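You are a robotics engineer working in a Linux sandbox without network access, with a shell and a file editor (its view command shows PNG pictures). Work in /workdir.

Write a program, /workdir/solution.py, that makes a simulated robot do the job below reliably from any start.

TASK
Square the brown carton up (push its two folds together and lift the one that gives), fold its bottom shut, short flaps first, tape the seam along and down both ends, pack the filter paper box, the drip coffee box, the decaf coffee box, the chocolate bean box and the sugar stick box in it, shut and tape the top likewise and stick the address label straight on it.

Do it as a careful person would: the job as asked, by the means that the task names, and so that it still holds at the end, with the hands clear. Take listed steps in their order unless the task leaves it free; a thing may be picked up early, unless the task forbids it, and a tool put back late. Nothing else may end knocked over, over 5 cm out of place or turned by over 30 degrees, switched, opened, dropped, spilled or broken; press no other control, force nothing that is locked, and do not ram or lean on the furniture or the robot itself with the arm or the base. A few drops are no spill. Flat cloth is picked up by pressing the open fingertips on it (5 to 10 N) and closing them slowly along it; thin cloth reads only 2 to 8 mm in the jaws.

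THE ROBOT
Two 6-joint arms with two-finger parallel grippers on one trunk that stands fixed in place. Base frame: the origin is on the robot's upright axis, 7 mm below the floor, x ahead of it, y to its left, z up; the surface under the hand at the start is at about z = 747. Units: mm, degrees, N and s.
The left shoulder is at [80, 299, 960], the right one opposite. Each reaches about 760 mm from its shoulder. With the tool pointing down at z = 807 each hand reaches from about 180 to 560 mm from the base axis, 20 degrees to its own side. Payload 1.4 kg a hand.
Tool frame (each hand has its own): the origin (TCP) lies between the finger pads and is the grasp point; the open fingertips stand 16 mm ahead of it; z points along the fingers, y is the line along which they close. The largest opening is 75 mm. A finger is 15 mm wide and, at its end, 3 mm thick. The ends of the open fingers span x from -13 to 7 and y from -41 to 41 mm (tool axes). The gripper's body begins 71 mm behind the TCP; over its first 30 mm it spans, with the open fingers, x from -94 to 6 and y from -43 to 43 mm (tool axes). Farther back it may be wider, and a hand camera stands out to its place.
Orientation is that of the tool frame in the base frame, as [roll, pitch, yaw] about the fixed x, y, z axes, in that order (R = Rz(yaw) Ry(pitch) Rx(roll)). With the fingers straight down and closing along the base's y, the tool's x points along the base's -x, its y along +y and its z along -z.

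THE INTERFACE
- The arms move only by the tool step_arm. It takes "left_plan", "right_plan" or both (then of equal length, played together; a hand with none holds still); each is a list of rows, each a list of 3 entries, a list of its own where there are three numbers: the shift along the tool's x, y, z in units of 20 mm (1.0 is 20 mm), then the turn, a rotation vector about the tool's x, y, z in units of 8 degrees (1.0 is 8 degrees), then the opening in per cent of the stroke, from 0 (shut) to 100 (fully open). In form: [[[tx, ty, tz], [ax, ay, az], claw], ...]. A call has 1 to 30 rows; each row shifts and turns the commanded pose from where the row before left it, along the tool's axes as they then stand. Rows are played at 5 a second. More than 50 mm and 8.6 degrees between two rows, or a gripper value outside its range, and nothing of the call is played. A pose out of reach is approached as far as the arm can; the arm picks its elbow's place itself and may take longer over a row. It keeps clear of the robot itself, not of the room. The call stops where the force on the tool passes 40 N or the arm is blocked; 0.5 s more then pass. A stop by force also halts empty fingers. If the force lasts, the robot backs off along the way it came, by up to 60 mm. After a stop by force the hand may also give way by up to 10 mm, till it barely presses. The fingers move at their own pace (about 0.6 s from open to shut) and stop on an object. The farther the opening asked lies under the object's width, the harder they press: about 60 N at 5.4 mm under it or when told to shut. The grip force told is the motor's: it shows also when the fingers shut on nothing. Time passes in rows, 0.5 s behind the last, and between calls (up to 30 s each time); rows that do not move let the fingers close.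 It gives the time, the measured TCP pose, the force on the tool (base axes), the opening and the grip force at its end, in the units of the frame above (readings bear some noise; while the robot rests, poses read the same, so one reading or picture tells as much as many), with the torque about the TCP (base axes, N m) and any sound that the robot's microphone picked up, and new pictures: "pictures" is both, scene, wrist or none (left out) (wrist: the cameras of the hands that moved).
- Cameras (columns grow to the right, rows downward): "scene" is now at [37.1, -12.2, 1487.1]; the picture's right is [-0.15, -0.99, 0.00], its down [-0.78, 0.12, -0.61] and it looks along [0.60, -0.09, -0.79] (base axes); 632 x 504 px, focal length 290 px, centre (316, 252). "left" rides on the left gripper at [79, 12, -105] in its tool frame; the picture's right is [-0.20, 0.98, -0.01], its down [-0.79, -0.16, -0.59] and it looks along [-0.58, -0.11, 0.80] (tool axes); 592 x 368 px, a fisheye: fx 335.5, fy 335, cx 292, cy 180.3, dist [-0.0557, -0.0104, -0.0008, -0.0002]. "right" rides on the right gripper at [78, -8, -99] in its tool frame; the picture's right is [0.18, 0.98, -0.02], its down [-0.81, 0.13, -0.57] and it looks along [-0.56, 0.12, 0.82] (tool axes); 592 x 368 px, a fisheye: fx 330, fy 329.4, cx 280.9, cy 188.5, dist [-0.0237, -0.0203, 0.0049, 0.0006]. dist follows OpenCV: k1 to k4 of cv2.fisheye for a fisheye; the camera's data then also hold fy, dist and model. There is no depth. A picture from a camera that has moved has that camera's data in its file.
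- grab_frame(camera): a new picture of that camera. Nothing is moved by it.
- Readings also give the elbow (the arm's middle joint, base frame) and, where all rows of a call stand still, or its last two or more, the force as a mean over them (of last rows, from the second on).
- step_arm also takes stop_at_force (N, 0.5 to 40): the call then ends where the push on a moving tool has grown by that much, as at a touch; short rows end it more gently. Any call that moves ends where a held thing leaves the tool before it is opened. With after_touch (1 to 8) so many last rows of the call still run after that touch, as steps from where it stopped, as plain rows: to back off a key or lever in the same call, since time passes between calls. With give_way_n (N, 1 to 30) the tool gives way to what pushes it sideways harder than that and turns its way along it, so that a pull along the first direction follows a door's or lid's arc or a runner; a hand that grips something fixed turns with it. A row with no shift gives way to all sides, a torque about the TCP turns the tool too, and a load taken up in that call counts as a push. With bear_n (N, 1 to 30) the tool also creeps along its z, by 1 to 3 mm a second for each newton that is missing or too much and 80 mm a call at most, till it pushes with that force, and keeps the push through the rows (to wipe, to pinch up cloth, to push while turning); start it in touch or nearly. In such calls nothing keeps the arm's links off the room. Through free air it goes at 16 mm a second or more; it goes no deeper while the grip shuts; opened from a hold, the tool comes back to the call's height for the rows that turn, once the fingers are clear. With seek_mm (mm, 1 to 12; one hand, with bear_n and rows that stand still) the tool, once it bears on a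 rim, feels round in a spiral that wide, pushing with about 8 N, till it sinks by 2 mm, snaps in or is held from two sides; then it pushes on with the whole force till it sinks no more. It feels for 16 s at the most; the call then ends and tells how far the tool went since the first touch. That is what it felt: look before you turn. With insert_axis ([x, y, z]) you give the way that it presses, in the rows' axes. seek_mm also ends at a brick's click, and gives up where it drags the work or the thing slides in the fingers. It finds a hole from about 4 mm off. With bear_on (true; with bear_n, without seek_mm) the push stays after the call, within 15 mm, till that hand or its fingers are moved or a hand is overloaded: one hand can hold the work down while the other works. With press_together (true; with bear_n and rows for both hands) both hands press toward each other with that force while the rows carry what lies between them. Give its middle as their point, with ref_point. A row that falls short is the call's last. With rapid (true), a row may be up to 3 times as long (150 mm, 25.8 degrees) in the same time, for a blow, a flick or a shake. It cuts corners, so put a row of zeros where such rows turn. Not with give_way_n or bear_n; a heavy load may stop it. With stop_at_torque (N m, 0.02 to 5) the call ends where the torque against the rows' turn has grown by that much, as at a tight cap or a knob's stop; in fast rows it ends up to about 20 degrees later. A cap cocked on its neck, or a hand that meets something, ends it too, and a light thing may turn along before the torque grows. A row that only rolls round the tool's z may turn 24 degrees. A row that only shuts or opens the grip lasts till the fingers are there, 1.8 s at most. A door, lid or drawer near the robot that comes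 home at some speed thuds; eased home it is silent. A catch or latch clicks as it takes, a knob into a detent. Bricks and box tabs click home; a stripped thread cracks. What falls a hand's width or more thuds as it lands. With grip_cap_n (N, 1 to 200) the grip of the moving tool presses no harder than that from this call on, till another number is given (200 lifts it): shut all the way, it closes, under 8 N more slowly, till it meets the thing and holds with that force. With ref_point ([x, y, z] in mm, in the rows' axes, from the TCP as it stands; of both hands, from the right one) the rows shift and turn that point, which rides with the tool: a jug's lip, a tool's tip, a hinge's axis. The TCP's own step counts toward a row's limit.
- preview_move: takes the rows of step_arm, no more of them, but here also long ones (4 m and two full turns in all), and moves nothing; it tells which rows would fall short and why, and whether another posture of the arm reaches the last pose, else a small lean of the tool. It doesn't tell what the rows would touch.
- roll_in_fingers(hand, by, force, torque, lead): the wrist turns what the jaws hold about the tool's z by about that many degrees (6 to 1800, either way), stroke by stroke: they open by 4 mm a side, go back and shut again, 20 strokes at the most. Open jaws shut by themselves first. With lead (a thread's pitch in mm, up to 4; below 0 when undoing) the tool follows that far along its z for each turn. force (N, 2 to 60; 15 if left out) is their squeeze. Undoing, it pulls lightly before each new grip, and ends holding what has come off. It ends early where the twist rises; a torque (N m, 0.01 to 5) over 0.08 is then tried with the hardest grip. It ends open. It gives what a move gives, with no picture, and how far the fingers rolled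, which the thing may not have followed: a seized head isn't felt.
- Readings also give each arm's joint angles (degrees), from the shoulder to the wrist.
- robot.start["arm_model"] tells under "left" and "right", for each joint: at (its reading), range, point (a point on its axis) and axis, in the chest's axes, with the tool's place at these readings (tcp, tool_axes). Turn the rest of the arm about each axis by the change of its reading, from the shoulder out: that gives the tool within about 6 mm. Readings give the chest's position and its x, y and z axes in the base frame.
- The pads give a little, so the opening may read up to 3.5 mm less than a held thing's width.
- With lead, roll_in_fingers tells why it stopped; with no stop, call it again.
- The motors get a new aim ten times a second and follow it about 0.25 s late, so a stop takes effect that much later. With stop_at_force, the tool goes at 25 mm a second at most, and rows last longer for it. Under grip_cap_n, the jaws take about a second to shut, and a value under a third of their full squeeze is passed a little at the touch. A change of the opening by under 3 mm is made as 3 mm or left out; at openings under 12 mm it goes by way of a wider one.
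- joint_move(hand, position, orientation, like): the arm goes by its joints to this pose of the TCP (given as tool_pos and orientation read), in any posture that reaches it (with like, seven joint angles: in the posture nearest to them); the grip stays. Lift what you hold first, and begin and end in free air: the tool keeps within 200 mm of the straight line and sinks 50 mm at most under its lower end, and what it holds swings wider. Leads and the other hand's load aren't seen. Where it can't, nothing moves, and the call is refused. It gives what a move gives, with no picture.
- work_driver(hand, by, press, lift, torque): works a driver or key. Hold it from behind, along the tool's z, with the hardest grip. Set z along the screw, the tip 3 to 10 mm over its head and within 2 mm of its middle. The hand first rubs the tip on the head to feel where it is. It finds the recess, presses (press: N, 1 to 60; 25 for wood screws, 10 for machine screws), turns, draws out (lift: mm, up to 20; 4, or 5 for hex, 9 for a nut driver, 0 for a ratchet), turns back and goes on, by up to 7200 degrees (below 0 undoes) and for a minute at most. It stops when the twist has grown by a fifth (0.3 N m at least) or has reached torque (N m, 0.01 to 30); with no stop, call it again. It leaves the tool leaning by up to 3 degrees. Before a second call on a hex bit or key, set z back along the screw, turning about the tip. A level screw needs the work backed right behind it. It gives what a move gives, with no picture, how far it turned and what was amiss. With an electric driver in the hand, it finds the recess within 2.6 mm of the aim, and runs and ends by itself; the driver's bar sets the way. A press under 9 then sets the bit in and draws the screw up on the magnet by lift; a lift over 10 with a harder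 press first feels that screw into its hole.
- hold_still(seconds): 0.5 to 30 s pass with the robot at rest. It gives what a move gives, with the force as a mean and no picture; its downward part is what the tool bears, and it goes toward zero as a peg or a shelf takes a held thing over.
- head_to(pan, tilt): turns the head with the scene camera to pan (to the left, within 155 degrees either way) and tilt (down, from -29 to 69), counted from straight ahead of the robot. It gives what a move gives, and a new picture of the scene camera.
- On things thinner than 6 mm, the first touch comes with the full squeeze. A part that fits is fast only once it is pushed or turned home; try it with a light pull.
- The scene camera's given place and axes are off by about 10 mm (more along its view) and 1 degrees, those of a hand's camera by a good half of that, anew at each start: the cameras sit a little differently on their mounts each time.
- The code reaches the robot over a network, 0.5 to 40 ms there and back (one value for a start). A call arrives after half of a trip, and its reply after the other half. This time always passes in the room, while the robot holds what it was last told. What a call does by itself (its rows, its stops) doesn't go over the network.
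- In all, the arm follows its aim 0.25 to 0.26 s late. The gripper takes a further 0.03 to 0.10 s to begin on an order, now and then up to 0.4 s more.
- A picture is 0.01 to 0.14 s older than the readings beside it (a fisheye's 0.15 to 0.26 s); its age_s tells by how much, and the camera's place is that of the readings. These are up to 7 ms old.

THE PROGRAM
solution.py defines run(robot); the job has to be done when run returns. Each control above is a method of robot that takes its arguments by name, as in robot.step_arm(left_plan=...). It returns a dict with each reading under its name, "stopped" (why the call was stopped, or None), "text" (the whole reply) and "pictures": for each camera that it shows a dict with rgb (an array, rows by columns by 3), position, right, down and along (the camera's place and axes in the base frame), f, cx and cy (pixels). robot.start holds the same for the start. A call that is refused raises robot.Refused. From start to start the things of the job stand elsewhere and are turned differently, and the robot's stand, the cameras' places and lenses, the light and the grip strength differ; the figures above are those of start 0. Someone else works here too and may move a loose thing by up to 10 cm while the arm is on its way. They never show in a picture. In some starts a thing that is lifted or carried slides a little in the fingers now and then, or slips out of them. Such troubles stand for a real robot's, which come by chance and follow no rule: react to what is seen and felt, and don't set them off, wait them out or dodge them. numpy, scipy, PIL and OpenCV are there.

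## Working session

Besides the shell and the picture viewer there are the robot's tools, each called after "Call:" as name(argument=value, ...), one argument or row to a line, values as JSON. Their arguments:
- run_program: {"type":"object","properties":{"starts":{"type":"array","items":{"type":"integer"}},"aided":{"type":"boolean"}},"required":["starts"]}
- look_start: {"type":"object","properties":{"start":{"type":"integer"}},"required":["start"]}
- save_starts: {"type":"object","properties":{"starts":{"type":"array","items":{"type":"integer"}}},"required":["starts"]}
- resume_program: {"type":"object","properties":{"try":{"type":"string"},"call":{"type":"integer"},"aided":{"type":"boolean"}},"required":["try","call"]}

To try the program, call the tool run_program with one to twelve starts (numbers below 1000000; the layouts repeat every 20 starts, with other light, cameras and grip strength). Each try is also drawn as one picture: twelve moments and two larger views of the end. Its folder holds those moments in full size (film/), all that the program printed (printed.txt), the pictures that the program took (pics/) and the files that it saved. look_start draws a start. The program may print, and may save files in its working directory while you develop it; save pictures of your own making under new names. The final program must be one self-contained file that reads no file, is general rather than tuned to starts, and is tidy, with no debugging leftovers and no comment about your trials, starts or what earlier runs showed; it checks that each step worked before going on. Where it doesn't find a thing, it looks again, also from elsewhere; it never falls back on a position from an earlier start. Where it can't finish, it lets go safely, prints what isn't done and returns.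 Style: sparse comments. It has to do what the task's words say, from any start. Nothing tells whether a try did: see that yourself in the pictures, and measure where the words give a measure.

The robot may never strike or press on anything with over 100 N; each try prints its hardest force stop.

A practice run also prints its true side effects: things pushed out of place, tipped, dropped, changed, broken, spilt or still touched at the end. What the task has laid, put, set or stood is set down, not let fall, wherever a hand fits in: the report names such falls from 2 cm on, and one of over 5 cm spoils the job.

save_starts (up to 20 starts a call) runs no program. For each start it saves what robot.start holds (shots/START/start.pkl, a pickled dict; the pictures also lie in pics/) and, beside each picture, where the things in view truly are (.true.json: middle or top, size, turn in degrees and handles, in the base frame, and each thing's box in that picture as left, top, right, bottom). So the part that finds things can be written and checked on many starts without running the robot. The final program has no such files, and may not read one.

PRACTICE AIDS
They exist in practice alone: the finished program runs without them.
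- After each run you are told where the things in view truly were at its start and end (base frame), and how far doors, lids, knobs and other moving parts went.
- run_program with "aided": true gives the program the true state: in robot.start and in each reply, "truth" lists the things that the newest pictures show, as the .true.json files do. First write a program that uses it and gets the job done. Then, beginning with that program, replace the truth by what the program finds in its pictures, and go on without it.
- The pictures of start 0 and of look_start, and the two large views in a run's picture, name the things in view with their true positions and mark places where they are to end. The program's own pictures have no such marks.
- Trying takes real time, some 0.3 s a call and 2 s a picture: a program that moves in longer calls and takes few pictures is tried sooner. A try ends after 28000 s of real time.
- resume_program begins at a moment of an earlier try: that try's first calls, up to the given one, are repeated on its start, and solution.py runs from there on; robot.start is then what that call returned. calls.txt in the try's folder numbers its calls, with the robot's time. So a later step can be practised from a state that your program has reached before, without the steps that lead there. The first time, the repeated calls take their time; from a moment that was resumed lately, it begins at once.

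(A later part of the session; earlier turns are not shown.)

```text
truly, parts that move: brown carton back bottom flap turns from 90 (shut) to 0 (open) degrees: 0 at the start, 0 to 91 on the way, 90 at the end; brown carton back wall turns from 90 (shut) to 0 (open) degrees: 178 at the start, 54.7 to 178 on the way, 90 at the end; brown carton front bottom flap turns from 90 (shut) to 0 (open) degrees: 0 at the start, -4.5 to 91 on the way, 90.1 at the end; brown carton left bottom flap turns from 90 (shut) to 0 (open) degrees: 0 at the start, 0 to 166.5 on the way, 90 at the end; brown carton left wall turns from 90 (shut) to 0 (open) degrees: 2 at the start, 2 to 105.9 on the way, 90 at the end; brown carton back top flap turns from 90 (shut) to 0 (open) degrees: 0 at the start, 0 to 90.3 on the way, 90.3 at the end; brown carton front top flap turns from 90 (shut) to 0 (open) degrees: 0 at the start, -0.2 to 90.3 on the way, 90.2 at the end; brown carton left top flap turns from 90 (shut) to 0 (open) degrees: 0 at the start, 0 to 109.4 on the way, 90 at the end
Trouble: stopped in row 5 (left hand): the held thing left the tool; the commanded pose is now the measured one.
Trouble: stopped in row 5 (left hand): the held thing left the tool; the commanded pose is now the measured one.
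Trouble: the chocolate bean box is not where it was.

start 819: the program ran to its end; ended at 1712 s after 973 calls; force stops 0; side effects: none; picture: runs/096_start819/film.png
truly, at the start (base frame, mm): brown carton middle [453.0, 51.0, 752.0], turned -79.0 degrees; filter paper box middle [604.0, 338.0, 764.0], turned 106.0 degrees; brown carton inside top [409.0, 42.0, 828.0], turned -79.0 degrees; drip coffee box middle [490.0, 414.0, 770.0], turned -164.0 degrees; decaf coffee box middle [624.0, 152.0, 770.0], turned 144.0 degrees; chocolate bean box middle [452.0, 256.0, 767.0], turned 63.0 degrees; sugar stick box middle [346.0, 280.0, 765.0], turned 2.0 degrees; address label middle [488.0, -471.0, 825.0], turned -81.0 degrees; brown carton left bottom flap middle [363.0, 69.0, 758.0], turned to 0.0 degrees (shut 90.0, open 0.0); brown carton left wall middle [447.0, 85.0, 758.0], turned to 2.0 degrees (shut 90.0, open 0.0); brown carton front bottom flap middle [366.0, 34.0, 752.0], turned to 0.0 degrees (shut 90.0, open 0.0); label feeder middle [520.0, -465.0, 787.0], turned -81.0 degrees; brown carton left top flap middle [530.0, 101.0, 758.0], turned to 0.0 degrees (shut 90.0, open 0.0); red tape gun middle [504.0, -285.0, 779.0], turned 36.0 degrees; brown carton right bottom flap middle [404.0, -147.0, 754.0], turned to -0.0 degrees (shut 90.0, open 0.0); brown carton back bottom flap middle [394.0, -113.0, 761.0], turned to 0.0 degrees (shut 90.0, open 0.0)
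truly, at the end (base frame, mm): brown carton middle [561.0, 100.0, 802.0], turned -95.0 degrees; address label middle [457.0, 103.0, 855.0], turned -4.0 degrees; slate coaster middle [328.0, 694.0, 754.0], turned 24.0 degrees; label feeder middle [520.0, -465.0, 787.0], turned -81.0 degrees; brown carton left wall middle [495.0, 219.0, 802.0], turned to 91.1 degrees (shut 90.0, open 0.0); brown carton left top flap middle [490.0, 181.0, 849.0], turned to 90.0 degrees (shut 90.0, open 0.0); red tape gun middle [509.0, -285.0, 779.0], turned 38.0 degrees; size sign middle [498.0, 758.0, 785.0], turned -66.0 degrees
truly, parts that move: brown carton left bottom flap turns from 90 (shut) to 0 (open) degrees: 0 at the start, 0 to 166.4 on the way, 89.7 at the end; brown carton left wall turns from 90 (shut) to 0 (open) degrees: 2 at the start, 2 to 135 on the way, 91.1 at the end; brown carton front bottom flap turns from 90 (shut) to 0 (open) degrees: 0 at the start, -4.6 to 90.6 on the way, 90 at the end; brown carton left top flap turns from 90 (shut) to 0 (open) degrees: 0 at the start, 0 to 111.9 on the way, 90 at the end; brown carton right bottom flap turns from 90 (shut) to 0 (open) degrees: -0 at the start, -0 to 168.7 on the way, 89.7 at the end; brown carton back bottom flap turns from 90 (shut) to 0 (open) degrees: 0 at the start, -1.4 to 90.6 on the way, 90 at the end; brown carton back wall turns from 90 (shut) to 0 (open) degrees: 178 at the start, 45 to 178 on the way, 88.9 at the end; brown carton front top flap turns from 90 (shut) to 0 (open) degrees: 0 at the start, -0.6 to 90.3 on the way, 90.2 at the end
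Trouble: stopped in row 5 (right hand): the held thing left the tool; the commanded pose is now the measured one.

start 820: the program ran to its end; ended at 1639 s after 911 calls; force stops 0; side effects: none; picture: runs/096_start820/film.png
truly, at the start (base frame, mm): brown carton middle [436.0, 54.0, 747.0], turned -94.0 degrees; filter paper box middle [618.0, 102.0, 759.0], turned 123.0 degrees; brown carton inside top [392.0, 57.0, 823.0], turned -94.0 degrees; drip coffee box middle [556.0, 225.0, 765.0], turned -10.0 degrees; decaf coffee box middle [620.0, 367.0, 765.0], turned 90.0 degrees; chocolate bean box middle [439.0, 298.0, 762.0], turned 178.0 degrees; sugar stick box middle [323.0, 360.0, 760.0], turned 8.0 degrees; address label middle [374.0, -428.0, 820.0], turned -94.0 degrees; brown carton back bottom flap middle [338.0, -90.0, 756.0], turned to 0.0 degrees (shut 90.0, open 0.0); brown carton front bottom flap middle [348.0, 60.0, 747.0], turned to 0.0 degrees (shut 90.0, open 0.0); slate coaster middle [440.0, 673.0, 749.0], turned 35.0 degrees; brown carton back wall middle [427.0, -95.0, 756.0], turned to 178.0 degrees (shut 90.0, open 0.0); brown carton left bottom flap middle [354.0, 95.0, 753.0], turned to 0.0 degrees (shut 90.0, open 0.0); brown carton left wall middle [439.0, 89.0, 753.0], turned to 2.0 degrees (shut 90.0, open 0.0); brown carton back top flap middle [516.0, -101.0, 756.0], turned to 0.0 degrees (shut 90.0, open 0.0); brown carton front top flap middle [525.0, 49.0, 747.0], turned to 0.0 degrees (shut 90.0, open 0.0)
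truly, at the end (base frame, mm): brown carton middle [566.0, 101.0, 797.0], turned -92.0 degrees; address label middle [462.0, 100.0, 850.0], turned -2.0 degrees; label feeder middle [407.0, -430.0, 782.0], turned -94.0 degrees; slate coaster middle [440.0, 673.0, 749.0], turned 35.0 degrees; roast sample tin middle [350.0, -766.0, 776.0], turned -94.0 degrees; red tape gun middle [469.0, -283.0, 774.0], turned 8.0 degrees; brown carton left wall middle [493.0, 217.0, 797.0], turned to 91.1 degrees (shut 90.0, open 0.0); brown carton left top flap middle [491.0, 179.0, 844.0], turned to 89.9 degrees (shut 90.0, open 0.0); riser knob middle [440.0, -768.0, 754.0], turned -94.0 degrees; roast sample tin middle [346.0, -841.0, 776.0], turned -94.0 degrees
truly, parts that move: brown carton back bottom flap turns from 90 (shut) to 0 (open) degrees: 0 at the start, -1.4 to 90.7 on the way, 90 at the end; brown carton front bottom flap turns from 90 (shut) to 0 (open) degrees: 0 at the start, -5.1 to 90.6 on the way, 90 at the end; brown carton back wall turns from 90 (shut) to 0 (open) degrees: 178 at the start, 45 to 178 on the way, 88.9 at the end; brown carton left bottom flap turns from 90 (shut) to 0 (open) degrees: 0 at the start, 0 to 164.4 on the way, 89.7 at the end; brown carton left wall turns from 90 (shut) to 0 (open) degrees: 2 at the start, 2 to 135 on the way, 91.1 at the end; brown carton back top flap turns from 90 (shut) to 0 (open) degrees: 0 at the start, 0 to 90.3 on the way, 90.2 at the end; brown carton front top flap turns from 90 (shut) to 0 (open) degrees: 0 at the start, -0.8 to 90.3 on the way, 90.2 at the end; brown carton left top flap turns from 90 (shut) to 0 (open) degrees: 0 at the start, 0 to 111 on the way, 89.9 at the end
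Trouble: stopped in row 5 (left hand): the held thing left the tool; the commanded pose is now the measured one.

start 822: the program ran to its end; ended at 1653 s after 924 calls; force stops 0; side effects: none; picture: runs/096_start822/film.png
truly, at the start (base frame, mm): brown carton middle [474.0, 69.0, 736.0], turned -86.0 degrees; filter paper box middle [576.0, 374.0, 748.0], turned -96.0 degrees; brown carton inside top [429.0, 66.0, 813.0], turned -86.0 degrees; drip coffee box middle [398.0, 393.0, 754.0], turned 10.0 degrees; decaf coffee box middle [638.0, 207.0, 754.0], turned 67.0 degrees; chocolate bean box middle [309.0, 209.0, 751.0], turned 112.0 degrees; sugar stick box middle [455.0, 257.0, 749.0], turned 112.0 degrees; address label middle [472.0, -417.0, 809.0], turned -86.0 degrees; brown carton back bottom flap middle [394.0, -86.0, 745.0], turned to 0.0 degrees (shut 90.0, open 0.0); brown carton back wall middle [483.0, -81.0, 745.0], turned to 178.0 degrees (shut 90.0, open 0.0); brown carton front bottom flap middle [385.0, 63.0, 736.0], turned to 0.0 degrees (shut 90.0, open 0.0); brown carton left bottom flap middle [387.0, 98.0, 743.0], turned to 0.0 degrees (shut 90.0, open 0.0); brown carton left wall middle [471.0, 104.0, 743.0], turned to 2.0 degrees (shut 90.0, open 0.0); brown carton back top flap middle [571.0, -76.0, 745.0], turned to 0.0 degrees (shut 90.0, open 0.0); brown carton front top flap middle [562.0, 74.0, 736.0], turned to 0.0 degrees (shut 90.0, open 0.0); red tape gun middle [533.0, -271.0, 763.0], turned -4.0 degrees
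truly, at the end (base frame, mm): brown carton middle [565.0, 100.0, 787.0], turned -92.0 degrees; label feeder middle [504.0, -415.0, 772.0], turned -86.0 degrees; slate coaster middle [390.0, 739.0, 738.0], turned -12.0 degrees; brown carton left wall middle [493.0, 217.0, 787.0], turned to 90.9 degrees (shut 90.0, open 0.0); brown carton left top flap middle [491.0, 179.0, 834.0], turned to 89.9 degrees (shut 90.0, open 0.0); roast sample tin middle [489.0, -756.0, 765.0], turned -86.0 degrees
truly, parts that move: brown carton back bottom flap turns from 90 (shut) to 0 (open) degrees: 0 at the start, -1.4 to 90.6 on the way, 90 at the end; brown carton back wall turns from 90 (shut) to 0 (open) degrees: 178 at the start, 45 to 178 on the way, 89.1 at the end; brown carton front bottom flap turns from 90 (shut) to 0 (open) degrees: 0 at the start, -5.1 to 90.6 on the way, 90 at the end; brown carton left bottom flap turns from 90 (shut) to 0 (open) degrees: 0 at the start, 0 to 164.4 on the way, 89.9 at the end; brown carton left wall turns from 90 (shut) to 0 (open) degrees: 2 at the start, 2 to 135 on the way, 90.9 at the end; brown carton back top flap turns from 90 (shut) to 0 (open) degrees: 0 at the start, 0 to 90.3 on the way, 90.3 at the end; brown carton front top flap turns from 90 (shut) to 0 (open) degrees: 0 at the start, -0.3 to 90.3 on the way, 90.2 at the end; brown carton left top flap turns from 90 (shut) to 0 (open) degrees: 0 at the start, 0 to 111.5 on the way, 89.9 at the end
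Trouble: the chocolate bean box is not where it was.

start 823: the program ran to its end; ended at 1792 s after 986 calls; force stops 0; side effects: none; picture: runs/096_start823/film.png
truly, at the start (base frame, mm): filter paper box middle [717.0, 393.0, 747.0], turned -115.0 degrees; brown carton inside top [426.0, 255.0, 812.0], turned -113.0 degrees; drip coffee box middle [608.0, 492.0, 753.0], turned 43.0 degrees; decaf coffee box middle [312.0, 315.0, 753.0], turned -85.0 degrees; chocolate bean box middle [344.0, 473.0, 750.0], turned 62.0 degrees; sugar stick box middle [660.0, 115.0, 748.0], turned 47.0 degrees; address label middle [539.0, -366.0, 808.0], turned -76.0 degrees; red tape gun middle [467.0, -182.0, 762.0], turned -4.0 degrees; brown carton left bottom flap middle [403.0, 303.0, 741.0], turned to 0.0 degrees (shut 90.0, open 0.0); label feeder middle [571.0, -358.0, 771.0], turned -76.0 degrees; brown carton front bottom flap middle [386.0, 272.0, 735.0], turned to 0.0 degrees (shut 90.0, open 0.0); brown carton back bottom flap middle [326.0, 135.0, 744.0], turned to 0.0 degrees (shut 90.0, open 0.0); brown carton left wall middle [481.0, 269.0, 741.0], turned to 2.0 degrees (shut 90.0, open 0.0); brown carton right bottom flap middle [316.0, 101.0, 738.0], turned to -0.0 degrees (shut 90.0, open 0.0); brown carton back wall middle [408.0, 99.0, 744.0], turned to 178.0 degrees (shut 90.0, open 0.0); roast sample tin middle [475.0, -684.0, 764.0], turned -87.0 degrees
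truly, at the end (base frame, mm): brown carton middle [560.0, 103.0, 786.0], turned -95.0 degrees; label feeder middle [571.0, -358.0, 771.0], turned -76.0 degrees; brown carton left wall middle [493.0, 222.0, 786.0], turned to 91.2 degrees (shut 90.0, open 0.0); roast sample tin middle [479.0, -759.0, 764.0], turned -87.0 degrees; brown carton left top flap middle [489.0, 184.0, 832.0], turned to 90.0 degrees (shut 90.0, open 0.0)
truly, parts that move: brown carton left bottom flap turns from 90 (shut) to 0 (open) degrees: 0 at the start, 0 to 164.6 on the way, 89.7 at the end; brown carton front bottom flap turns from 90 (shut) to 0 (open) degrees: 0 at the start, -4.5 to 90.6 on the way, 90 at the end; brown carton back bottom flap turns from 90 (shut) to 0 (open) degrees: 0 at the start, -1.4 to 90.6 on the way, 90 at the end; brown carton left wall turns from 90 (shut) to 0 (open) degrees: 2 at the start, 2 to 119 on the way, 91.2 at the end; brown carton right bottom flap turns from 90 (shut) to 0 (open) degrees: -0 at the start, -0 to 169.3 on the way, 89.7 at the end; brown carton back wall turns from 90 (shut) to 0 (open) degrees: 178 at the start, 45 to 178 on the way, 88.8 at the end; brown carton left top flap turns from 90 (shut) to 0 (open) degrees: 0 at the start, 0 to 109.5 on the way, 90 at the end; brown carton right wall turns from 90 (shut) to 0 (open) degrees: 2 at the start, 2 to 135 on the way, 91.2 at the end
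Trouble: stopped in row 4 (left hand): the held thing left the tool; the commanded pose is now the measured one.
Trouble: the left hand missed the decaf coffee box.
Trouble: stopped in row 6 (right hand): the held thing left the tool; the commanded pose is now the measured one.

start 824: the program ran to its end; ended at 1589 s after 881 calls; force stops 0; side effects: none; picture: runs/096_start824/film.png
truly, at the start (base frame, mm): brown carton middle [342.0, 140.0, 741.0], turned -76.0 degrees; filter paper box middle [582.0, 485.0, 753.0], turned -145.0 degrees; brown carton inside top [298.0, 130.0, 817.0], turned -76.0 degrees; drip coffee box middle [590.0, 333.0, 759.0], turned 47.0 degrees; decaf coffee box middle [332.0, 370.0, 759.0], turned 13.0 degrees; chocolate bean box middle [457.0, 396.0, 756.0], turned -18.0 degrees; sugar stick box middle [462.0, 328.0, 754.0], turned 176.0 degrees; address label middle [307.0, -377.0, 814.0], turned -80.0 degrees; brown carton back bottom flap middle [291.0, -27.0, 750.0], turned to 0.0 degrees (shut 90.0, open 0.0); brown carton back wall middle [378.0, -5.0, 750.0], turned to 178.0 degrees (shut 90.0, open 0.0); brown carton front bottom flap middle [255.0, 119.0, 741.0], turned to 0.0 degrees (shut 90.0, open 0.0); brown carton left bottom flap middle [251.0, 154.0, 747.0], turned to 0.0 degrees (shut 90.0, open 0.0); brown carton left wall middle [333.0, 174.0, 747.0], turned to 2.0 degrees (shut 90.0, open 0.0); brown carton back top flap middle [464.0, 16.0, 750.0], turned to 0.0 degrees (shut 90.0, open 0.0); brown carton left top flap middle [416.0, 195.0, 747.0], turned to 0.0 degrees (shut 90.0, open 0.0); brown carton front top flap middle [428.0, 162.0, 741.0], turned to 0.0 degrees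 (shut 90.0, open 0.0)
truly, at the end (base frame, mm): brown carton middle [566.0, 96.0, 791.0], turned -93.0 degrees; brown carton inside top [490.0, 100.0, 747.0], turned -93.0 degrees; label feeder middle [339.0, -372.0, 776.0], turned -80.0 degrees; roast sample tin middle [418.0, -685.0, 770.0], turned -89.0 degrees; slate coaster middle [412.0, 759.0, 743.0], turned -38.0 degrees; brown carton left wall middle [496.0, 213.0, 791.0], turned to 91.1 degrees (shut 90.0, open 0.0); brown carton left top flap middle [493.0, 175.0, 838.0], turned to 89.9 degrees (shut 90.0, open 0.0)
truly, parts that move: brown carton back bottom flap turns from 90 (shut) to 0 (open) degrees: 0 at the start, -1.4 to 90.6 on the way, 90 at the end; brown carton back wall turns from 90 (shut) to 0 (open) degrees: 178 at the start, 45 to 178 on the way, 88.9 at the end; brown carton front bottom flap turns from 90 (shut) to 0 (open) degrees: 0 at the start, -4 to 90.6 on the way, 90 at the end; brown carton left bottom flap turns from 90 (shut) to 0 (open) degrees: 0 at the start, 0 to 166.6 on the way, 89.9 at the end; brown carton left wall turns from 90 (shut) to 0 (open) degrees: 2 at the start, 2 to 135 on the way, 91.1 at the end; brown carton back top flap turns from 90 (shut) to 0 (open) degrees: 0 at the start, -0.1 to 90.3 on the way, 90.3 at the end; brown carton left top flap turns from 90 (shut) to 0 (open) degrees: 0 at the start, 0 to 110.7 on the way, 89.9 at the end; brown carton front top flap turns from 90 (shut) to 0 (open) degrees: 0 at the start, -0.3 to 90.3 on the way, 90.2 at the end
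Trouble: stopped in row 6 (left hand): the held thing left the tool; the commanded pose is now the measured one.
```

```bash
cd /workdir; cat src/boxes.py
```

```text
# Across, along and above the table, in the carton: one at its left end, two side by side at its right, two on top.
SLOTS = dict(zip(BOXES, ((0, 53, 7), (-15, -55, 7), (17, -55, 7), (0, 45, 35), (14, -50, 47))))
# Where each had best wait on the table, so that there is room for all.
WAITING = dict(zip(BOXES, ((355, 340), (485, 340), (475, 445), (345, 440), (600, 380))))
SQUEEZE = dict(zip(BOXES, (11, 20, 20, 20, 20)))
WEIGHTS = dict(zip(BOXES, (0.5, 2, 2, 1.5, 1.2)))


def box_grip(size, along, pitch, flip=0):
    return pose((0, 0, 0), rz(180 * (flip > 0))) @ pose((along, 0, max(21 - size[2] / 2, size[2] / 2 - 13)), ry(-pitch) @ DOWN)


def packed_block(carton, name):
    x, y, z = SLOTS[name]
    return Block(carton.place @ pose((-48 if name == "drip coffee box" else x, y, z + BOXES[name][2] / 2), rz(90)), BOXES[name])


def way_in(carton, name, roll, side_mid, shift, lean_mid, lean_top):
    """Poses of a box from above the carton down to its slot."""
    (x, y, z), size = SLOTS[name], BOXES[name]
    z += size[2] / 2 + size[1] / 2 * abs(math.sin(math.radians(roll)))
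    top = HIGH + FLAP + 28 + size[2] / 2
    marks, keys = (z + 15, (z + top) / 2, top), np.transpose([(x, y, roll), (side_mid, y + shift, lean_mid), (0, y + shift, lean_top)])
    steps = [[np.interp(h, marks, key) for key in keys] + [h] for h in np.r_[np.linspace(top, z + 15, 7), z]]
    return [carton.place @ pose((x, y, h), ry(-lean) @ rz(-90)) for x, y, lean, h in steps]


def packing_plan(cell, carton, name, reach=lambda along, pitch: np.inf):
    size, balls = BOXES[name], hand_balls(BOXES[name][1] + 4)
    packed = [packed_block(carton, n) for n in list(BOXES)[:list(BOXES).index(name)]]
    solids, shaft = Solids(carton.shaft() + packed + cell.blocks["table"]), Solids(carton.shaft())
    corners = Block(np.eye(4), size).balls(200)

    def score(v):
        value, grip = reach(*v[:2]), box_grip(size, *v[:2])
        for B, slack, mouth in zip(way_in(carton, name, *v[2:])[::-1], (6, 6, 4, 2, 0, 0, 0, 0), (9, 9, 6, 3, 0, -3, -3, 0)):
            if value > -40:
                value = min(value, ease("left", B @ grip, balls, solids) + slack, shaft.room(moved(B, corners)) + mouth)
        return value - abs(v[2]) / 8 - abs(v[0]) * WEIGHTS[name] / 30

    x, end = SLOTS[name][0], size[0] / 2 - 11
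    seeds = [(along, pitch, 0, x / 2, -SLOTS[name][1] / 7, 0, 10) for along, pitch in ((10, 42), (-25, 15), (end, -6))]
    value, v = search(score, (-end, -25, -16, -30, -15, -15, -15), (end, 48, 16, 30, 15, 15, 30), 14, 100, seeds)
    return value, v[:2], way_in(carton, name, *v[2:])


def canted(B, size, roll):
    """A box tipped on one long edge, as it is held when the hand leans to the side."""
    return B @ pose((0, 0, (np.abs(rx(roll)[2]) @ size - size[2]) / 2), rx(roll))


def grasp_ease(cell, hand, name, more=()):
    """A measure of how well the hand gets at this box when it lies at B."""
    size, solids = cell.blocks[name][0].size, Solids(cell.solids(name, "table").blocks + list(more))
    balls = hand_balls(size[1] + 18)

    def measure(B, along, pitch, flip, roll=0):
        T = canted(B, size, roll) @ box_grip(size, along, pitch, flip)
        value = ease(hand, T, balls, solids)
        return (value if value < -100 else min(value, ease(hand, raised(T, 50), balls, solids))) - abs(roll) / 4

    return measure


GRASPS = (-26, -25, -1, -12), (26, 48, 1, 12)


def best_grasp(measure, B):
    return search(lambda v: measure(B, *v), *GRASPS, 12, 80)


def take_box(cell, hand, name, along, pitch, flip, roll=0):
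    B, size = cell.blocks[name][0].T, cell.blocks[name][0].size
    grip = box_grip(size, along, pitch, flip)
    cell.travel(hand, raised(canted(B, size, roll) @ grip, 50), size[1] + 20)
    cell.settle(hand)
    seen = confirm_box(cell, hand, name)
    T = cell.taken_at = raised(within_reach(hand, [raised(canted(A, size, roll) @ grip, 50) for A in (seen, B)]), -50)
    cell.move({hand: [raised(T, 40), raised(T, 2)]}, speed=50)
    cell.dry_width = size[1]
    cell.grip(hand, 0, grip_cap_n=SQUEEZE[name])
    if abs(cell.opening(hand) - size[1]) > 5:
        cell.doubted = B
        let_go(cell, hand, size[1] + 20)
        raise Trouble("the %s hand missed the %s" % (hand, name))
    del cell.blocks[name]
    cell.hold(hand, name, Block(inv(grip), size).balls(), WEIGHTS[name], inv(grip)[:3, 3])
    cell.go(hand, raised(T, 50), speed=60)
    bstate(cell, name, cell.at(hand) @ inv(grip), hand)


def let_go(cell, hand, width, way=UP):
    cell.hold(hand)
    cell.grip(hand, width)
    clear = pose(35 * way) @ cell.aim(hand)
    cell.move({hand: [clear, raised(clear, 50 - 35 * way[2])]}, speed=80, grip_cap_n=200)


def put_back(cell, hand):
    cell.travel(hand, raised(cell.taken_at, 50), speed=150)
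    cell.go(hand, cell.taken_at, speed=40, dwell=1)
    let_go(cell, hand, cell.opening(hand) + 18)


def sure_ease(measure, B, grasp):
    """How well the left hand gets at a box, should it lie a little farther off."""
    return min(measure(pose(d * unit((B[:3, 3] - foot("left")) * (1, 1, 0))) @ B, *grasp) for d in (0, 15))


def shifting_plan(cell, name, zone, hand, later):
    """How this hand can set a box down flat and clear of the zone, at a place that rates well by later."""
    B, size = cell.blocks[name][0].T, cell.blocks[name][0].size
    measure, others, toppled = grasp_ease(cell, hand, name), cell.solids(name, "table"), size[2] > BOXES[name][2]

    def place(v):
        return raised(spot(cell, *v[-3:]), size[2] / 2)

    def laid(v):
        return canted(place(v), size, v[5] + toppled * math.copysign(54, v[5]))

    def fit(v):
        outline = Block(place(v), size + (0, toppled * size[2], 0)).balls(25)
        room = min(12, others.room(outline) - 12, zone.room(outline) + 8, (cell.inland(outline).min() - 5) / 2)
        return min(room, later(place(v))) if room > -15 else room - 200

    def room(v):
        value = min(measure(B, *v[:4]) + 6, fit(v))
        if value < -90:
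            return value
        above = Solids(cell.blocks["table"]).room(moved(laid(v) @ box_grip(size, *v[:2], v[4]), hand_balls(size[1] + 18)))
        return min(value, measure(laid(v), *v[:2], v[4]) - abs(v[5]) / 4, above + 20)

    def astray(v):
        return np.linalg.norm(np.subtract(v[-3:-1], WAITING[name])) ** 0.5 / 2

    value, first = best_grasp(measure, B)
    if value < -3:
        return value, None
    spots = [WAITING[name], *itertools.product(range(240, 640, 50), range(140, 640, 50))]
    spots = [(*at, yaw) for at in spots for yaw in range(-100, 101, 25)]
    seeds = [np.r_[first, flip, 0, s] for s in sorted(spots, key=lambda s: astray(s) - fit(s))[:60] for flip in (-1, 1)]
    v = search(lambda v: room(v) - astray(v), GRASPS[0] + (-1, -8, 200, 100, -130), GRASPS[1] + (1, 8, 660, 640, 130), 10, 0, seeds)[1]
    return room(v), (hand, v[:4], laid(v), box_grip(size, *v[:2], v[4]), v[-3:])


def shift_box(cell, name, zone):
    """Sets a box where the left hand can take it as packing needs, or else at least better than now."""
    carton, zone, box = Carton(spot(cell, *BENCH), 3), Solids(zone), cell.blocks[name][0]
    measure, size = grasp_ease(cell, "left", name, [carton.block]), box.size
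    may_stay = zone.room(box.balls(25)) > -8 and size[2] == BOXES[name][2]
    for i, grasp in enumerate((packing_plan(cell, carton, name)[1], (0, 12), (-15, 40))):
        if i and may_stay and max(measure(box.T, *grasp, flip) for flip in (-1, 1)) > 3:
            return False
        plans = [shifting_plan(cell, name, zone, hand, lambda B: sure_ease(measure, B, (*grasp, 0))) for hand in HANDS]
        value, plan = max(plans, key=lambda p: p[0])
        if value >= 3:
            break
    else:
        return False
    hand, grasp, laid, grip, place = plan
    note('shift', name, hand, i, round(value), grasp.round(), place.round())
    take_box(cell, hand, name, *grasp)
    cell.travel(hand, raised(laid @ grip, 50), speed=150)
    cell.go(hand, laid @ grip, speed=40, dwell=1)
    let_go(cell, hand, size[1] + 18, laid[:3, 2])
    cell.blocks[name] = [lying(cell, place, BOXES[name])]
    bstate(cell, name, cell.blocks[name][0].T)
    return True


def pushed(block, point, normal, length):
    """Where a box slides to when a smooth finger pushes square onto its side at this point."""
    B, spread = block.T, np.sum(block.size[:2] ** 2) / 4.5
    finger, step = apply(B, point), -length / 8 * B[:3, :3] @ normal
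    for i in range(8):
        n = B[:3, :3] @ normal
        lever = np.cross(finger + i * step - B[:3, 3], n)[2]
        turn = step @ n / (spread + lever ** 2)
        B = pose(B[:3, 3] + turn * spread * n, rz(math.degrees(turn * lever)) @ B[:3, :3])
        yield B


def fetch_box(cell, name):
    """Hooks a box that is out of reach, or hemmed in, and draws it to a better place."""
    block, fist = cell.blocks[name][0], hand_balls(0)
    outline, own = Block(np.eye(4), block.size).balls(25), Solids([block])
    solids, others = cell.solids(name), cell.solids(name, "table")
    tight, bearing = min(10, others.room(moved(block.T, outline)) - 2), math.degrees(math.atan2(*(block.T[:3, 3] - foot("left"))[1::-1]))

    def worth(B):
        way = B[:2, 3] - foot("left")[:2]
        far, reach = np.linalg.norm(way), min(545 + 140 * abs(unit(way) @ B[:2, 0]), 665)
        return -max(far - reach, 260 - far, 0) - max(far - 640, 0) - max(far - 520, 0) / 4 + 2 * min(others.room(moved(B, outline)) - 25, 0)

    def stroke(v):
        face, R = rz(90 * int(v[0])), rz(bearing) @ slant(*v[2:])
        point = face @ (np.abs(face.T @ block.size) * (0.5, 0.6 * (v[0] % 1 - 0.5), 0.5))
        touch = tip(apply(block.T, point) - 12 * R[:, 2] / R[2, 2], R)
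        return [pose(s * block.T[:3, :3] @ face[:, 0]) @ touch for s in (24, 4 - v[1])], list(pushed(block, point, face[:, 0], v[1]))

    def score(v):
        (first, last), places = stroke(v)
        clear = min([0, own.room(moved(first, fist)) - 4]
                    + [ease("left", raised(T, z), fist, solids) - 2 for T in (first, last) for z in (0, 30)])
        if clear < -90:
            return 10 * clear
        clear = min([clear, cell.inland(moved(places[-1], outline)).min() - 10] + [others.room(moved(B, outline)) - tight for B in places])
        return 10 * clear + worth(places[-1]) - v[1] / 10 - v[3] / 20 - max(gap(block.T, places[-1])[1] - 25, 0)

    def best_on(face):
        seeds = itertools.product((face + 0.1, face + 0.5, face + 0.9), [40], (-15, 0, 15), (20, 45, 58), (-110, 100))
        return search(score, (face, 5, -50, 5, -125), (face + 0.999, 60, 50, 66, 125), samples=50, seeds=seeds)

    value, v = max(map(best_on, range(4)), key=lambda found: found[0])
    (first, last), places = stroke(v)
    note('fetch', name, round(worth(block.T)), round(value), v.round(1), places[-1][:2, 3].round(), round(heading(places[-1])))
    if value < worth(block.T) + 3:
        return False
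    cell.travel("left", raised(first, 30), 0)
    cell.settle("left")
    confirm_box(cell, "left", name)
    back = blend(last, first, 12 / (20 + v[1]))
    cell.move({"left": [first, Goal(last, push=WEIGHTS[name] * unit(last[:3, 3] - first[:3, 3]) / 2), back, raised(back, 35)]}, speed=40)
    cell.blocks[name] = [Block(places[-1], block.size)]
    bstate(cell, name, places[-1])
    return True


def clear_boxes(cell, zone, urgent=None):
    """Moves the boxes out of the zone, and those that the standing carton would put out of reach."""
    standing = [Carton(spot(cell, *BENCH), 3).block]

    def in_the_way(name, zone):
        return Solids(zone).room(cell.blocks[name][0].balls(25)) < -8

    def awkward(name):
        return best_grasp(grasp_ease(cell, "left", name, standing), cell.blocks[name][0].T)[0] < 3

    for _ in range(16):
        see_boxes(cell)
        waiting = sorted((n for n in BOXES if in_the_way(n, zone) or awkward(n)), key=lambda n: cell.blocks[n][0].T[0, 3])
        stuck = [n for n in waiting if not urgent or in_the_way(n, urgent)]
        if not any(shift_box(cell, n, zone) for n in waiting) and not any(fetch_box(cell, n) for n in stuck):
            break
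    note('left', [(n[:5], in_the_way(n, zone)) for n in waiting])


def backstop(cell, y, beside):
    """The right fist against the carton's near wall, clear of the left hand at these poses, and the pose before it."""
    fist, solids, body = hand_balls(0), cell.solids("carton"), Solids([cell.carton.block])

    def poses(v):
        return [cell.carton.place @ tip((-WIDE / 2 - off, y, 60), slant(*v)) for off in (3, 28)]

    def score(v):
        apart = [cell.apart({"left": Goal(L), "right": Goal(poses(v)[0])}) for L in beside]
        return min(10 * body.room(moved(poses(v)[0], fist[8:])), *apart, *(ease("right", T, fist, solids) for T in poses(v)))

    return poses(search(score, (10, 40, -180), (70, 85, 180), 25, 60)[1])


def shove_box(cell, name):
    """Pushes a packed box against the near wall, to make room beside it, while the other hand keeps the carton from sliding."""
    carton, (x, y, z), size = cell.carton, SLOTS[name], BOXES[name]
    fist, solids = hand_balls(0), Solids(carton.shaft())
    first, last = x + size[1] / 2 + 16, size[1] + BOARD + 3 - WIDE / 2

    def way(v):
        marks = (first, z + size[2] + 14, 3), (first, z + 18, 3), (last, z + 14, -v[1]), (last + 12, z + size[2] + 14, -v[1] / 2)
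        return [carton.place @ tip((a, y + v[2], h), ry(-lean) @ rz(-90) @ ry(-v[0]) @ DOWN) for a, h, lean in marks]

    def score(v):
        return min([12] + [ease("left", T, fist, solids) for T in way(v)]) - abs(v[2]) / 2 - abs(v[1] - 10) / 4

    over, down, home, back = way(search(score, (0, 0, -5), (50, 14, 15), 11.5, 60)[1])
    stop, before = backstop(cell, y, (over, home))
    cell.travel("right", before, 0)
    cell.go("right", stop, speed=40)
    cell.move({"left": [over, down]}, speed=40)
    show(cell, 'down'); bstate(cell, name, carton.place)
    across = carton.place[:3, 0]
    for force in (2.5, 4, 5.5):
        cell.move({"left": Goal(home, push=-force * across), "right": Goal(stop, push=(force - 1) * across)}, speed=40, dwell=2)
        show(cell, 'shoved'); bstate(cell, name, carton.place)
        if across @ (cell.at("left") - home - cell.at("right") + stop)[:3, 3] < 4:
            break
    cell.move({"left": [home, back], "right": stop}, speed=40)
    cell.go("right", before, speed=60)
    cell.rest("right")


def pack_box(cell, name):
    best = packing_plan(cell, cell.carton, name)[0]
    for attempt in range(6):
        see_boxes(cell)
        if name in cell.packed:
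            return
        B, measure = cell.blocks[name][0].T, grasp_ease(cell, "left", name)
        value, grasp, way = packing_plan(cell, cell.carton, name, lambda *g: 2 + max(measure(B, *g, flip) for flip in (-1, 1)))
        note('pack', name, round(best), grasp, round(value))
        ready = cell.blocks[name][0].size[2] == BOXES[name][2] and value > min(best - 2.5, 7) - attempt / 2
        if ready or attempt == 5 or not (shift_box(cell, name, []) or fetch_box(cell, name)):
            break
    if value < -8:
        raise Trouble("the %s does not lie so that it can be packed" % name)
    take_box(cell, "left", name, *grasp, max((-1, 1), key=lambda flip: measure(B, *grasp, flip)))
    way = [B @ box_grip(BOXES[name], *grasp) for B in way]
    cell.travel("left", way[0], speed=150)
    cell.settle("left")
    confirm_carton(cell)
    cell.move({"left": way[1:]}, speed=50, dwell=1)
    show(cell, 'in', 'left')
    if cell.at("left")[2, 3] > way[-1][2, 3] + 12:
        cell.move({"left": way[-2::-1]}, speed=70)
        raise Trouble("the %s does not go down into its place" % name)
    cell.hold("left")
    cell.packed.append(name)
    cell.grip("left", BOXES[name][1] + 8)
    if name == "drip coffee box":
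        cell.move({"left": way[-2:-5:-1]}, speed=70)
        cell.grip("left", 0, grip_cap_n=200)
        bstate(cell, name, cell.carton.place)
        shove_box(cell, name)
        way = way[:-2]
    cell.move({"left": way[-2::-1]}, speed=70, grip_cap_n=200)
    bstate(cell, name, cell.carton.place)
```

```bash
cd /workdir; W=150 ./lg 096 814 7 8 | head -40; echo; grep -B8 -A8 "passed its limit" runs/096_start812/log.txt | grep -v '^>' | cut -c1-170 | head -30
```

```text
STEP 7 pack the boxes call 411 t 759 22:11 cpu 93
carton@412 3 [459 132] -4 off [-1 -1] 0 shear 0 [4 1] err [1 3] -1
pack filter 7 [39 35.1] -59
shift filter left 2 12 [10 33 0 5] [611 314 10]
 hover [-3 0] -2 0.98
 filte [-4 -2 -2] 0
 filte [-4 -2 0] -1
 close filte 0.14
 err 430 [2 -2] 5 28.0
 err 434 [4 -1] 0 28.0
pack filter 7 [39 27.3] -52
fetch filter -8 -7 [1 14.7 -6.1 19.7 125] [598 310] 13
TROUBLE the filter does not lie so that it can be packed pack_boxes:2798 pack_box:2529
carton@435 3 [459 133] -3 off [1 0] 0 shear 0 [3 2] err [1 4] 0
 close filte 0.12
 err 436 [1 -2] 7 28.0
 err 440 [5 -1] 0 28.0
pack filter 7 [39 27.3] -52
fetch filter -8 -7 [1 18.7 10.4 19.5 125] [595 308] 14
TROUBLE the filter does not lie so that it can be packed pack_boxes:2798 pack_box:2529
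carton@441 3 [460 133] -3 off [0 0] 0 shear 0 [3 2] err [2 4] 0
 close filte 0.13
 err 442 [2 -2] 6 28.0
 err 446 [5 0] 0 28.0
pack filter 7 [39 27.3] -52
fetch filter -8 -8 [1 8.8 12.4 22 110.5] [603 311] 11
TROUBLE the filter does not lie so that it can be packed pack_boxes:2798 pack_box:2529
carton@447 3 [459 133] -3 off [0 0] 0 shear 0 [3 2] err [1 4] 0
 close filte 0.15
 err 448 [2 -2] 5 28.0
 err 452 [4 0] 0 28.0
pack filter 7 [39 27.2] -52
fetch filter -8 -8 [1 10.5 -7 20.4 123.4] [602 311] 12
TROUBLE the filter does not lie so that it can be packed pack_boxes:2798 pack_box:2529
carton@453 3 [459 133] -3 off [0 0] 0 shear 0 [3 2] err [1 4] 0
 close filte 0.13
 err 454 [2 -2] 6 28.0
 err 458 [4 -1] 0 28.0
pack filter 7 [39 27.3] -52
fetch filter -8 -7 [1 11.4 -5.3 20.5 120.9] [601 310] 12

    drip  [ 4.  2. -0.] -1 tilt 0 
shift decaf coffee box left 0 12 [14. 20. -0. -4.] [549. 448.  97.]
  hover [1. 1.] 2 1.0
    decaf [-0. -2. -2.] 0 tilt 1 
    decaf [ 2. -0. -0.] 1 tilt 0 
shift sugar stick box left 0 12 [-6.  7. -0. 10.] [372. 341.   1.]
  hover [1. 2.] -1 0.99
    sugar [-1. -2. -0.] -1 tilt 7 
  !call 120 stopped in row 7 (left hand): the force on the tool passed its limit at 40 N (the readings
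TROUBLE stopped in row 7 (left hand): the force on the tool passed its limit at 40 N (the readings are from after the stop); the commanded pose is now the measured one ma
shift drip coffee box left 0 12 [25. 24. -0. -7.] [475. 352.   0.]
  hover [2. 1.] -1 1.0
    drip  [ 1. -2. -0.] 1 tilt 4 
    drip  [ 4.  0. -0.] 2 tilt 0 
shift sugar stick box left 0 12 [-10.  10.  -0.   8.] [365. 345.   5.]
  hover [0. 2.] 0 0.98
    sugar [ 4. -2. -0.] 0 tilt 5 
    sugar [ 2.  1. -0.] 0 tilt 0 
```

```bash
cd /workdir; W=150 ./lg 096 814 1 2 | head -40; W=150 ./lg 096 814 6 7 | head -40; echo; W=150 ./lg 096 812 1 2 | head -30; sed -n 112,126p runs/096_start812/calls.txt
```

```text
STEP 1 make room call 55 t 72 21:54 cpu 10
shift drip left 0 12 [-26 38 -1 -7] [446 518 14]
 hover [2 1] -2 0.99
 drip [-3 0 -11] -2 tilt 8 
 drip [8 5 0] 1
shift chocolate left 1 12 [1 45 -1 -10] [508 362 30]
 hover [-1 1] -1 1.0
 choco [0 0 -8] 1 tilt 9 
 choco [6 2 0] 1
left []
dragged t=166 l[402 170 764] e[1 -3 -2] F[3 0 6] o40 r[453 -39 766] e[-1 1 -1] F[3 1 6] o40 C[414 144 741] y-81 t0 bw=178 
left []
STEP 2 square the carton call 106 t 177 21:58 cpu 38
left []
square 14 [-66 0 10 0 -33 14 38 0]
open t=201 l[385 258 754] e[0 -1 1] F[-2 11 0] o0 r[447 -112 778] e[-2 1 -3] F[2 -13 0] o0 C[413 144 747] y-81 t4 bw=178 
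open t=203 l[385 255 755] e[0 -4 2] F[-3 25 -1] o0 r[448 -104 781] e[-2 9 0] F[5 -25 3] o0 C[413 144 741] y-81 t0 bw=168 
open t=205 l[383 256 754] e[-2 -2 0] F[-2 14 -2] o0 r[450 -83 837] e[4 12 7] F[1 -14 6] o0 C[414 144 741] y-79 t0 bw=144 
over t=230 r[407 80 847] e[-3 5 -8] F[-1 -3 2] o0 C[417 101 741] y-80 t0 bw=45 
carton@137 0 [415 101] 9 off [-1 26] -1 shear -1 [0 0] err [-3 3] -1
STEP 6 turn it top up call 372 t 678 22:09 cpu 79
carton@373 1 [486 104] -4 off [-1 0] 0 shear 0 [90 90] err [-1 2] 0
moved t=703 l[450 264 883] e[0 1 10] F[-1 4 2] o0 r[443 8 879] e[1 0 7] F[-1 -6 3] o0 C[461 134 894] y-90 t180 bbf=90 fbf=90 rbf=100 
carton@391 2 [460 133] -1 off [-1 -2] 1 shear 0 [0 0] err [-2 1] -1 tilt 180
moved t=739 l[455 265 842] e[2 1 8] F[-1 5 2] o0 r[445 7 841] e[0 0 7] F[-2 -7 3] o0 C[534 128 791] y-93 t90 bw=88 lbf=94 rbf=99 
carton@408 3 [460 133] -3 off [-2 -2] -1 shear 0 [5 3] err [2 4] 0
left []
STEP 7 pack the boxes call 411 t 759 22:11 cpu 93
carton@412 3 [459 132] -4 off [-1 -1] 0 shear 0 [4 1] err [1 3] -1
pack filter 7 [39 35.1] -59
shift filter left 2 12 [10 33 0 5] [611 314 10]
 hover [-3 0] -2 0.98
 filte [-4 -2 -2] 0
 filte [-4 -2 0] -1
 close filte 0.14
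 err 430 [2 -2] 5 28.0
 err 434 [4 -1] 0 28.0
pack filter 7 [39 27.3] -52
fetch filter -8 -7 [1 14.7 -6.1 19.7 125] [598 310] 13
TROUBLE the filter does not lie so that it can be packed pack_boxes:2798 pack_box:2529
carton@435 3 [459 133] -3 off [1 0] 0 shear 0 [3 2] err [1 4] 0
 close filte 0.12
 err 436 [1 -2] 7 28.0
 err 440 [5 -1] 0 28.0
pack filter 7 [39 27.3] -52
fetch filter -8 -7 [1 18.7 10.4 19.5 125] [595 308] 14
TROUBLE the filter does not lie so that it can be packed pack_boxes:2798 pack_box:2529
carton@441 3 [460 133] -3 off [0 0] 0 shear 0 [3 2] err [2 4] 0
 close filte 0.13
 err 442 [2 -2] 6 28.0
 err 446 [5 0] 0 28.0
pack filter 7 [39 27.3] -52
fetch filter -8 -8 [1 8.8 12.4 22 110.5] [603 311] 11
TROUBLE the filter does not lie so that it can be packed pack_boxes:2798 pack_box:2529
carton@447 3 [459 133] -3 off [0 0] 0 shear 0 [3 2] err [1 4] 0
 close filte 0.15
 err 448 [2 -2] 5 28.0
 err 452 [4 0] 0 28.0
pack filter 7 [39 27.2] -52
fetch filter -8 -8 [1 10.5 -7 20.4 123.4] [602 311] 12

STEP 1 make room call 55 t 73 21:55 cpu 11
shift chocolate left 0 12 [7 0 0 1] [460 464 -67]
 hover [1 0] 0 1.0
 choco [3 0 0] 0 tilt 1 
 choco [-2 -1 0] 0
shift drip left 0 12 [-22 21 -1 -1] [484 350 -7]
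 hover [8 2] 1 0.89
 drip [2 0 1] -1 tilt 1 
 drip [4 2 0] -1
shift decaf left 0 12 [14 20 0 -4] [549 448 97]
 hover [1 1] 2 1.0
 decaf [0 -2 -2] 0 tilt 1 
 decaf [2 0 0] 1
shift sugar left 0 12 [-6 7 0 10] [372 341 1]
 hover [1 2] -1 0.99
 sugar [-1 -2 0] -1 tilt 7 
 !call 120 stopped in row 7 (left hand): the force on the tool passed its limit at 40 N (the readings
TROUBLE stopped in row 7 (left hand): the force on the tool passed its limit at 40 N (the readings are from after the stop) make_room:2768 clear_boxes
shift drip left 0 12 [25 24 0 -7] [475 352 0]
 hover [2 1] -1 1.0
 drip [1 -2 0] 1 tilt 4 
 drip [4 0 0] 2
shift sugar left 0 12 [-10 10 0 8] [365 345 5]
 hover [0 2] 0 0.98
 sugar [4 -2 0] 0 tilt 5 
 sugar [2 1 0] 0
left []
dragged t=308 l[434 146 768] e[-12 -2 -3] F[-4 0 7] o40 r[427 -76 771] e[-10 -5 0] F[-6 -3 9] o40 C[397 106 745] y-82 t0 bw=178 
left []
STEP 2 square the carton call 177 t 318 22:03 cpu 74
112 201.1 s step_arm
113 201.9 s step_arm
114 201.9 s grab_frame
115 203.8 s step_arm
116 207.3 s step_arm
117 209.4 s step_arm
118 209.4 s grab_frame
119 212.7 s step_arm
120 214.6 s step_arm
121 215.3 s joint_move
122 216.1 s joint_move
123 221.1 s step_arm
124 223.2 s step_arm
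125 224.6 s step_arm
126 225.9 s step_arm
```

```bash
cd /workdir; cat dev.py; cat vw.py; cat pv.py
```

```text
import sys,pickle,json,glob,os
for f in open('/workdir/src/ORDER').read().split():
    exec(open(f'/workdir/src/{f}.py').read())
from PIL import Image
np.set_printoptions(precision=2,suppress=True,linewidth=200)
def load(png):
    d=json.load(open(png[:-4]+'.json'));d['rgb']=np.array(Image.open(png).convert('RGB'));return View(d)
def tile(ims,cols,out='/workdir/v/a.png'):
    h=max(i.shape[0] for i in ims);w=max(i.shape[1] for i in ims)
    cols=min(cols,len(ims))
    W=np.zeros((h*((len(ims)+cols-1)//cols),w*cols,3),np.uint8)
    for k,i in enumerate(ims):
        if i.ndim==2:i=np.dstack([i]*3)
        W[(k//cols)*h:(k//cols)*h+i.shape[0],(k%cols)*w:(k%cols)*w+i.shape[1]]=i
    Image.fromarray(W).save(out)

def note(*a): print(*a)
class FakeRobot:
    def __init__(s,n): s.start=pickle.load(open(f'/workdir/shots/{n}/start.pkl','rb'))
def load_views(f):
    out=[]
    for d in pickle.load(open(f,'rb')):
        v=View.__new__(View);v.__dict__.update(d);out.append(v)
    return out
def true_things(s):
    return {t['name']:t for c in ('scene','left','right') for t in json.load(open(f'/workdir/shots/{s}/pics/000_{c}.true.json'))['things']}

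def ortho(v,F,xr,yr,z,s=3,grid=20):
    X,Y=np.meshgrid(np.arange(xr[0],xr[1],1/s),np.arange(yr[1],yr[0],-1/s))
    P=apply(F,np.dstack([X,Y,np.full_like(X,z)]))
    uv=v.project(P).astype(np.float32)
    im=cv2.remap(v.rgb,uv[...,0],uv[...,1],cv2.INTER_CUBIC)
    im=(255*(im/255.)**0.7).astype(np.uint8)
    if grid:
        for x in range(-(-xr[0]//grid)*grid,xr[1],grid):
            cv2.putText(im,str(x),(int((x-xr[0])*s)-10,10),0,0.35,(255,255,0))
            for y in range(-(-yr[0]//grid)*grid,yr[1],grid):
                cv2.circle(im,(int((x-xr[0])*s),int((yr[1]-y)*s)),1,(0,255,0),-1)
                cv2.putText(im,str(y),(0,int((yr[1]-y)*s)+4),0,0.35,(255,255,0))
    return im
def use_cal(s):
    d=pickle.load(open(f'/workdir/cal/{s}.pkl','rb'))
    for h in HANDS: ZERO[h],_,FOOTING[h]=d[h]
    return d
def layout(s,boxes=True):
    K=json.load(open(f'/workdir/cal/{s}_truth.json'))
    if isinstance(K,list): K={t['name']:t for t in K}
    K={**true_things(s),**K}
    tp=lambda n:pose(K[n]['centre'],rz(K[n]['yaw']))
    c=Cell.__new__(Cell);c.table=min(t['foot_top_z'][0] for n,t in K.items() if n.endswith('box'))
    c.blocks={'trunk':TRUNK,'table':[Block(pose((600,0,c.table-50)),(1400,3000,100))]}
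    for n,t in K.items():
        if n.endswith('box') and boxes: c.blocks[n]=[Block(tp(n),t['size'])]
    c.gun_home=tp('red tape gun');c.blocks['gun']=gun_blocks(c.gun_home)
    c.blocks['feeder']=[Block(tp('address label')@pose((0,20,-37)),(120,145,75))]
    k=K['brown carton inside'];c.flat=pose((*k['top'][:2],c.table),rz(k['yaw']+90))@pose((44.5,0,0))
    if boxes: c.blocks['carton']=[Block(c.flat@pose((0,-75,6)),(253,372,12))]
    c.K=K;return c
def from_ck(name):
    """name like 063_start0/ck_s3 ; gives the cell (and .view if it is a picture)"""
    os.environ['DRY']=os.environ['KEEP']='1';d=os.getcwd();os.chdir('/tmp/dry_start0')
    if 'back_' not in globals(): exec(open('/workdir/exp/common.py').read().replace("LOG=open('log.txt','w')","LOG=sys.stdout"),globals())
    os.chdir(d)
    if not name: return
    class F(FakeRobot):
        r={}
        def put(s,*a):pass
    c,x=resumed(F(0),(name if name[0]=='/' else '/workdir/runs/'+name)+'.pkl')
    if 'view' in x: c.view=x['view'];c.view.rgb=cv2.imdecode(x['png'],1);c.view.white=c.white[c.view.camera]
    return c
def why(c,h,T,balls,skip=()):
    q,m=solve_arm(h,T);B=arm_balls(h,q,balls);W=arm_balls(h,q,balls,True)
    g={n:Solids(bl).gaps(B) for n,bl in c.blocks.items() if n not in skip}
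    n=min(g,key=lambda n:g[n].min());i=g[n].argmin()
    print(q.round(),round(m),n,round(g[n].min()),i,(B[i]-(0,0,c.table,0)).round(),T[:3,2].round(2),'self',round(Solids([],W[-6:]).room(W[:len(balls)])))
IMS=[]
def spy(size=260,only=None):
    """draw every match() into IMS"""
    global match
    M=match
    def match(layers,*a):
        out=M(layers,*a);v=out[0]
        view,w,shape=max(layers,key=lambda l:len(l[2](v)))[:3];P=view.project(np.vstack(shape(v)));c=(P.max(0)+P.min(0))/2;r=np.ptp(P,axis=0).max()*0.72;k=size/(2*r)
        A=np.array([[k,0,(r-c[0])*k],[0,k,(r-c[1])*k]])
        for im,sh in [((255*(view.rgb/255.)**0.7).astype(np.uint8),shape)]+[(np.dstack([(w*100+128).astype(np.uint8)]*3),sh) for _,w,sh,*_ in layers][:only]:
            im=cv2.warpAffine(im,A,(size,size),flags=cv2.INTER_NEAREST)
            for p in sh(v): cv2.polylines(im,[cv2.convexHull(((view.project(p)-c+r)*k).round().astype(np.int32))],True,(0,255,0))
            IMS.append(im)
        return out
def vnote(*a): print(*a)
def seen(s):
    from_ck('');use_cal(s)
    c=Cell.__new__(Cell);c.__dict__.update(back_(pickle.load(open('/workdir/cal/%d_seen.pkl'%s,'rb'))));c.blocks['trunk']=TRUNK;return c
# vw.py run_startS n1 n2 ... [z=zoom] [c=x,y,z] [s=w,h] [cols=] : checkpoint views with known blocks drawn
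exec(open('/workdir/dev.py').read())
run=sys.argv[1];kw=dict(a.split('=') for a in sys.argv[2:] if '=' in a);ns=[int(a) for a in sys.argv[2:] if '=' not in a]
L=sorted(int(f.split('_v')[1][:-4]) for f in glob.glob(f'/workdir/runs/{run}/ck_v*.pkl'))
if not ns: print(*['%d%s'%(n,{'scene':''}.get(k:=from_ck(f'{run}/ck_v{n}').view.camera,k[0])) for n in L if n>=int(kw.get('from',0))])
ims=[]
for n in ns:
    n=min(L,key=lambda m:abs(m-n));c=from_ck(f'{run}/ck_v{n}');v=c.view;W=np.array(eval(kw.get('s','400,300')))
    z=float(kw.get('z',1.6)) if v.camera=='scene' else W[0]/592
    P=v.project(vec(*eval(kw.get('c','470,150,800')))) if v.camera=='scene' else vec(296,184)
    if v.camera!='scene': z=-z
    A=np.array([[z,0,W[0]/2-z*P[0]],[0,z,W[1]/2-z*P[1]]])
    im=cv2.warpAffine((255*(v.rgb/255.)**0.75).astype(np.uint8),A,tuple(W),flags=cv2.INTER_CUBIC)
    if kw.get('draw','1')=='1':
        parts=[b.corners() for k,g in c.blocks.items() if k not in('trunk','table','carton') for b in g]+(c.carton.parts()[:1] if c.carton else [b.corners() for b in c.blocks.get('carton',[])])
        for p in parts:
            if apply(inv(v.T),p)[:,2].min()>20: cv2.polylines(im,[cv2.convexHull((v.project(p)*z+A[:,2]).round().astype(np.int32))],True,(0,255,0))
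    cv2.putText(im,str(n),(3,12),0,.4,(255,255,0));ims.append(im)
if ims: tile(ims,int(kw.get('cols',3)))
import sys,glob
from PIL import Image,ImageDraw
d='runs/'+sys.argv[1];N=sys.argv[2:];W,H=444,276;n=3
im=Image.new('RGB',(W*min(n,len(N)),H*((len(N)+n-1)//n)))
for i,k in enumerate(N):
    f=glob.glob(f'{d}/pics/{k}_*.png' if k[0]!='f' else f'{d}/film/{k[1:]}_*.png')[0];a=Image.open(f).convert('RGB')
    if 'scene' in f: a=a.crop((110,170,406,354))
    a=a.resize((W,H),Image.LANCZOS);ImageDraw.Draw(a).text((3,3),f.split('/')[-1],fill='yellow');im.paste(a,(W*(i%n),H*(i//n)))
im.save('v/a.png')
```

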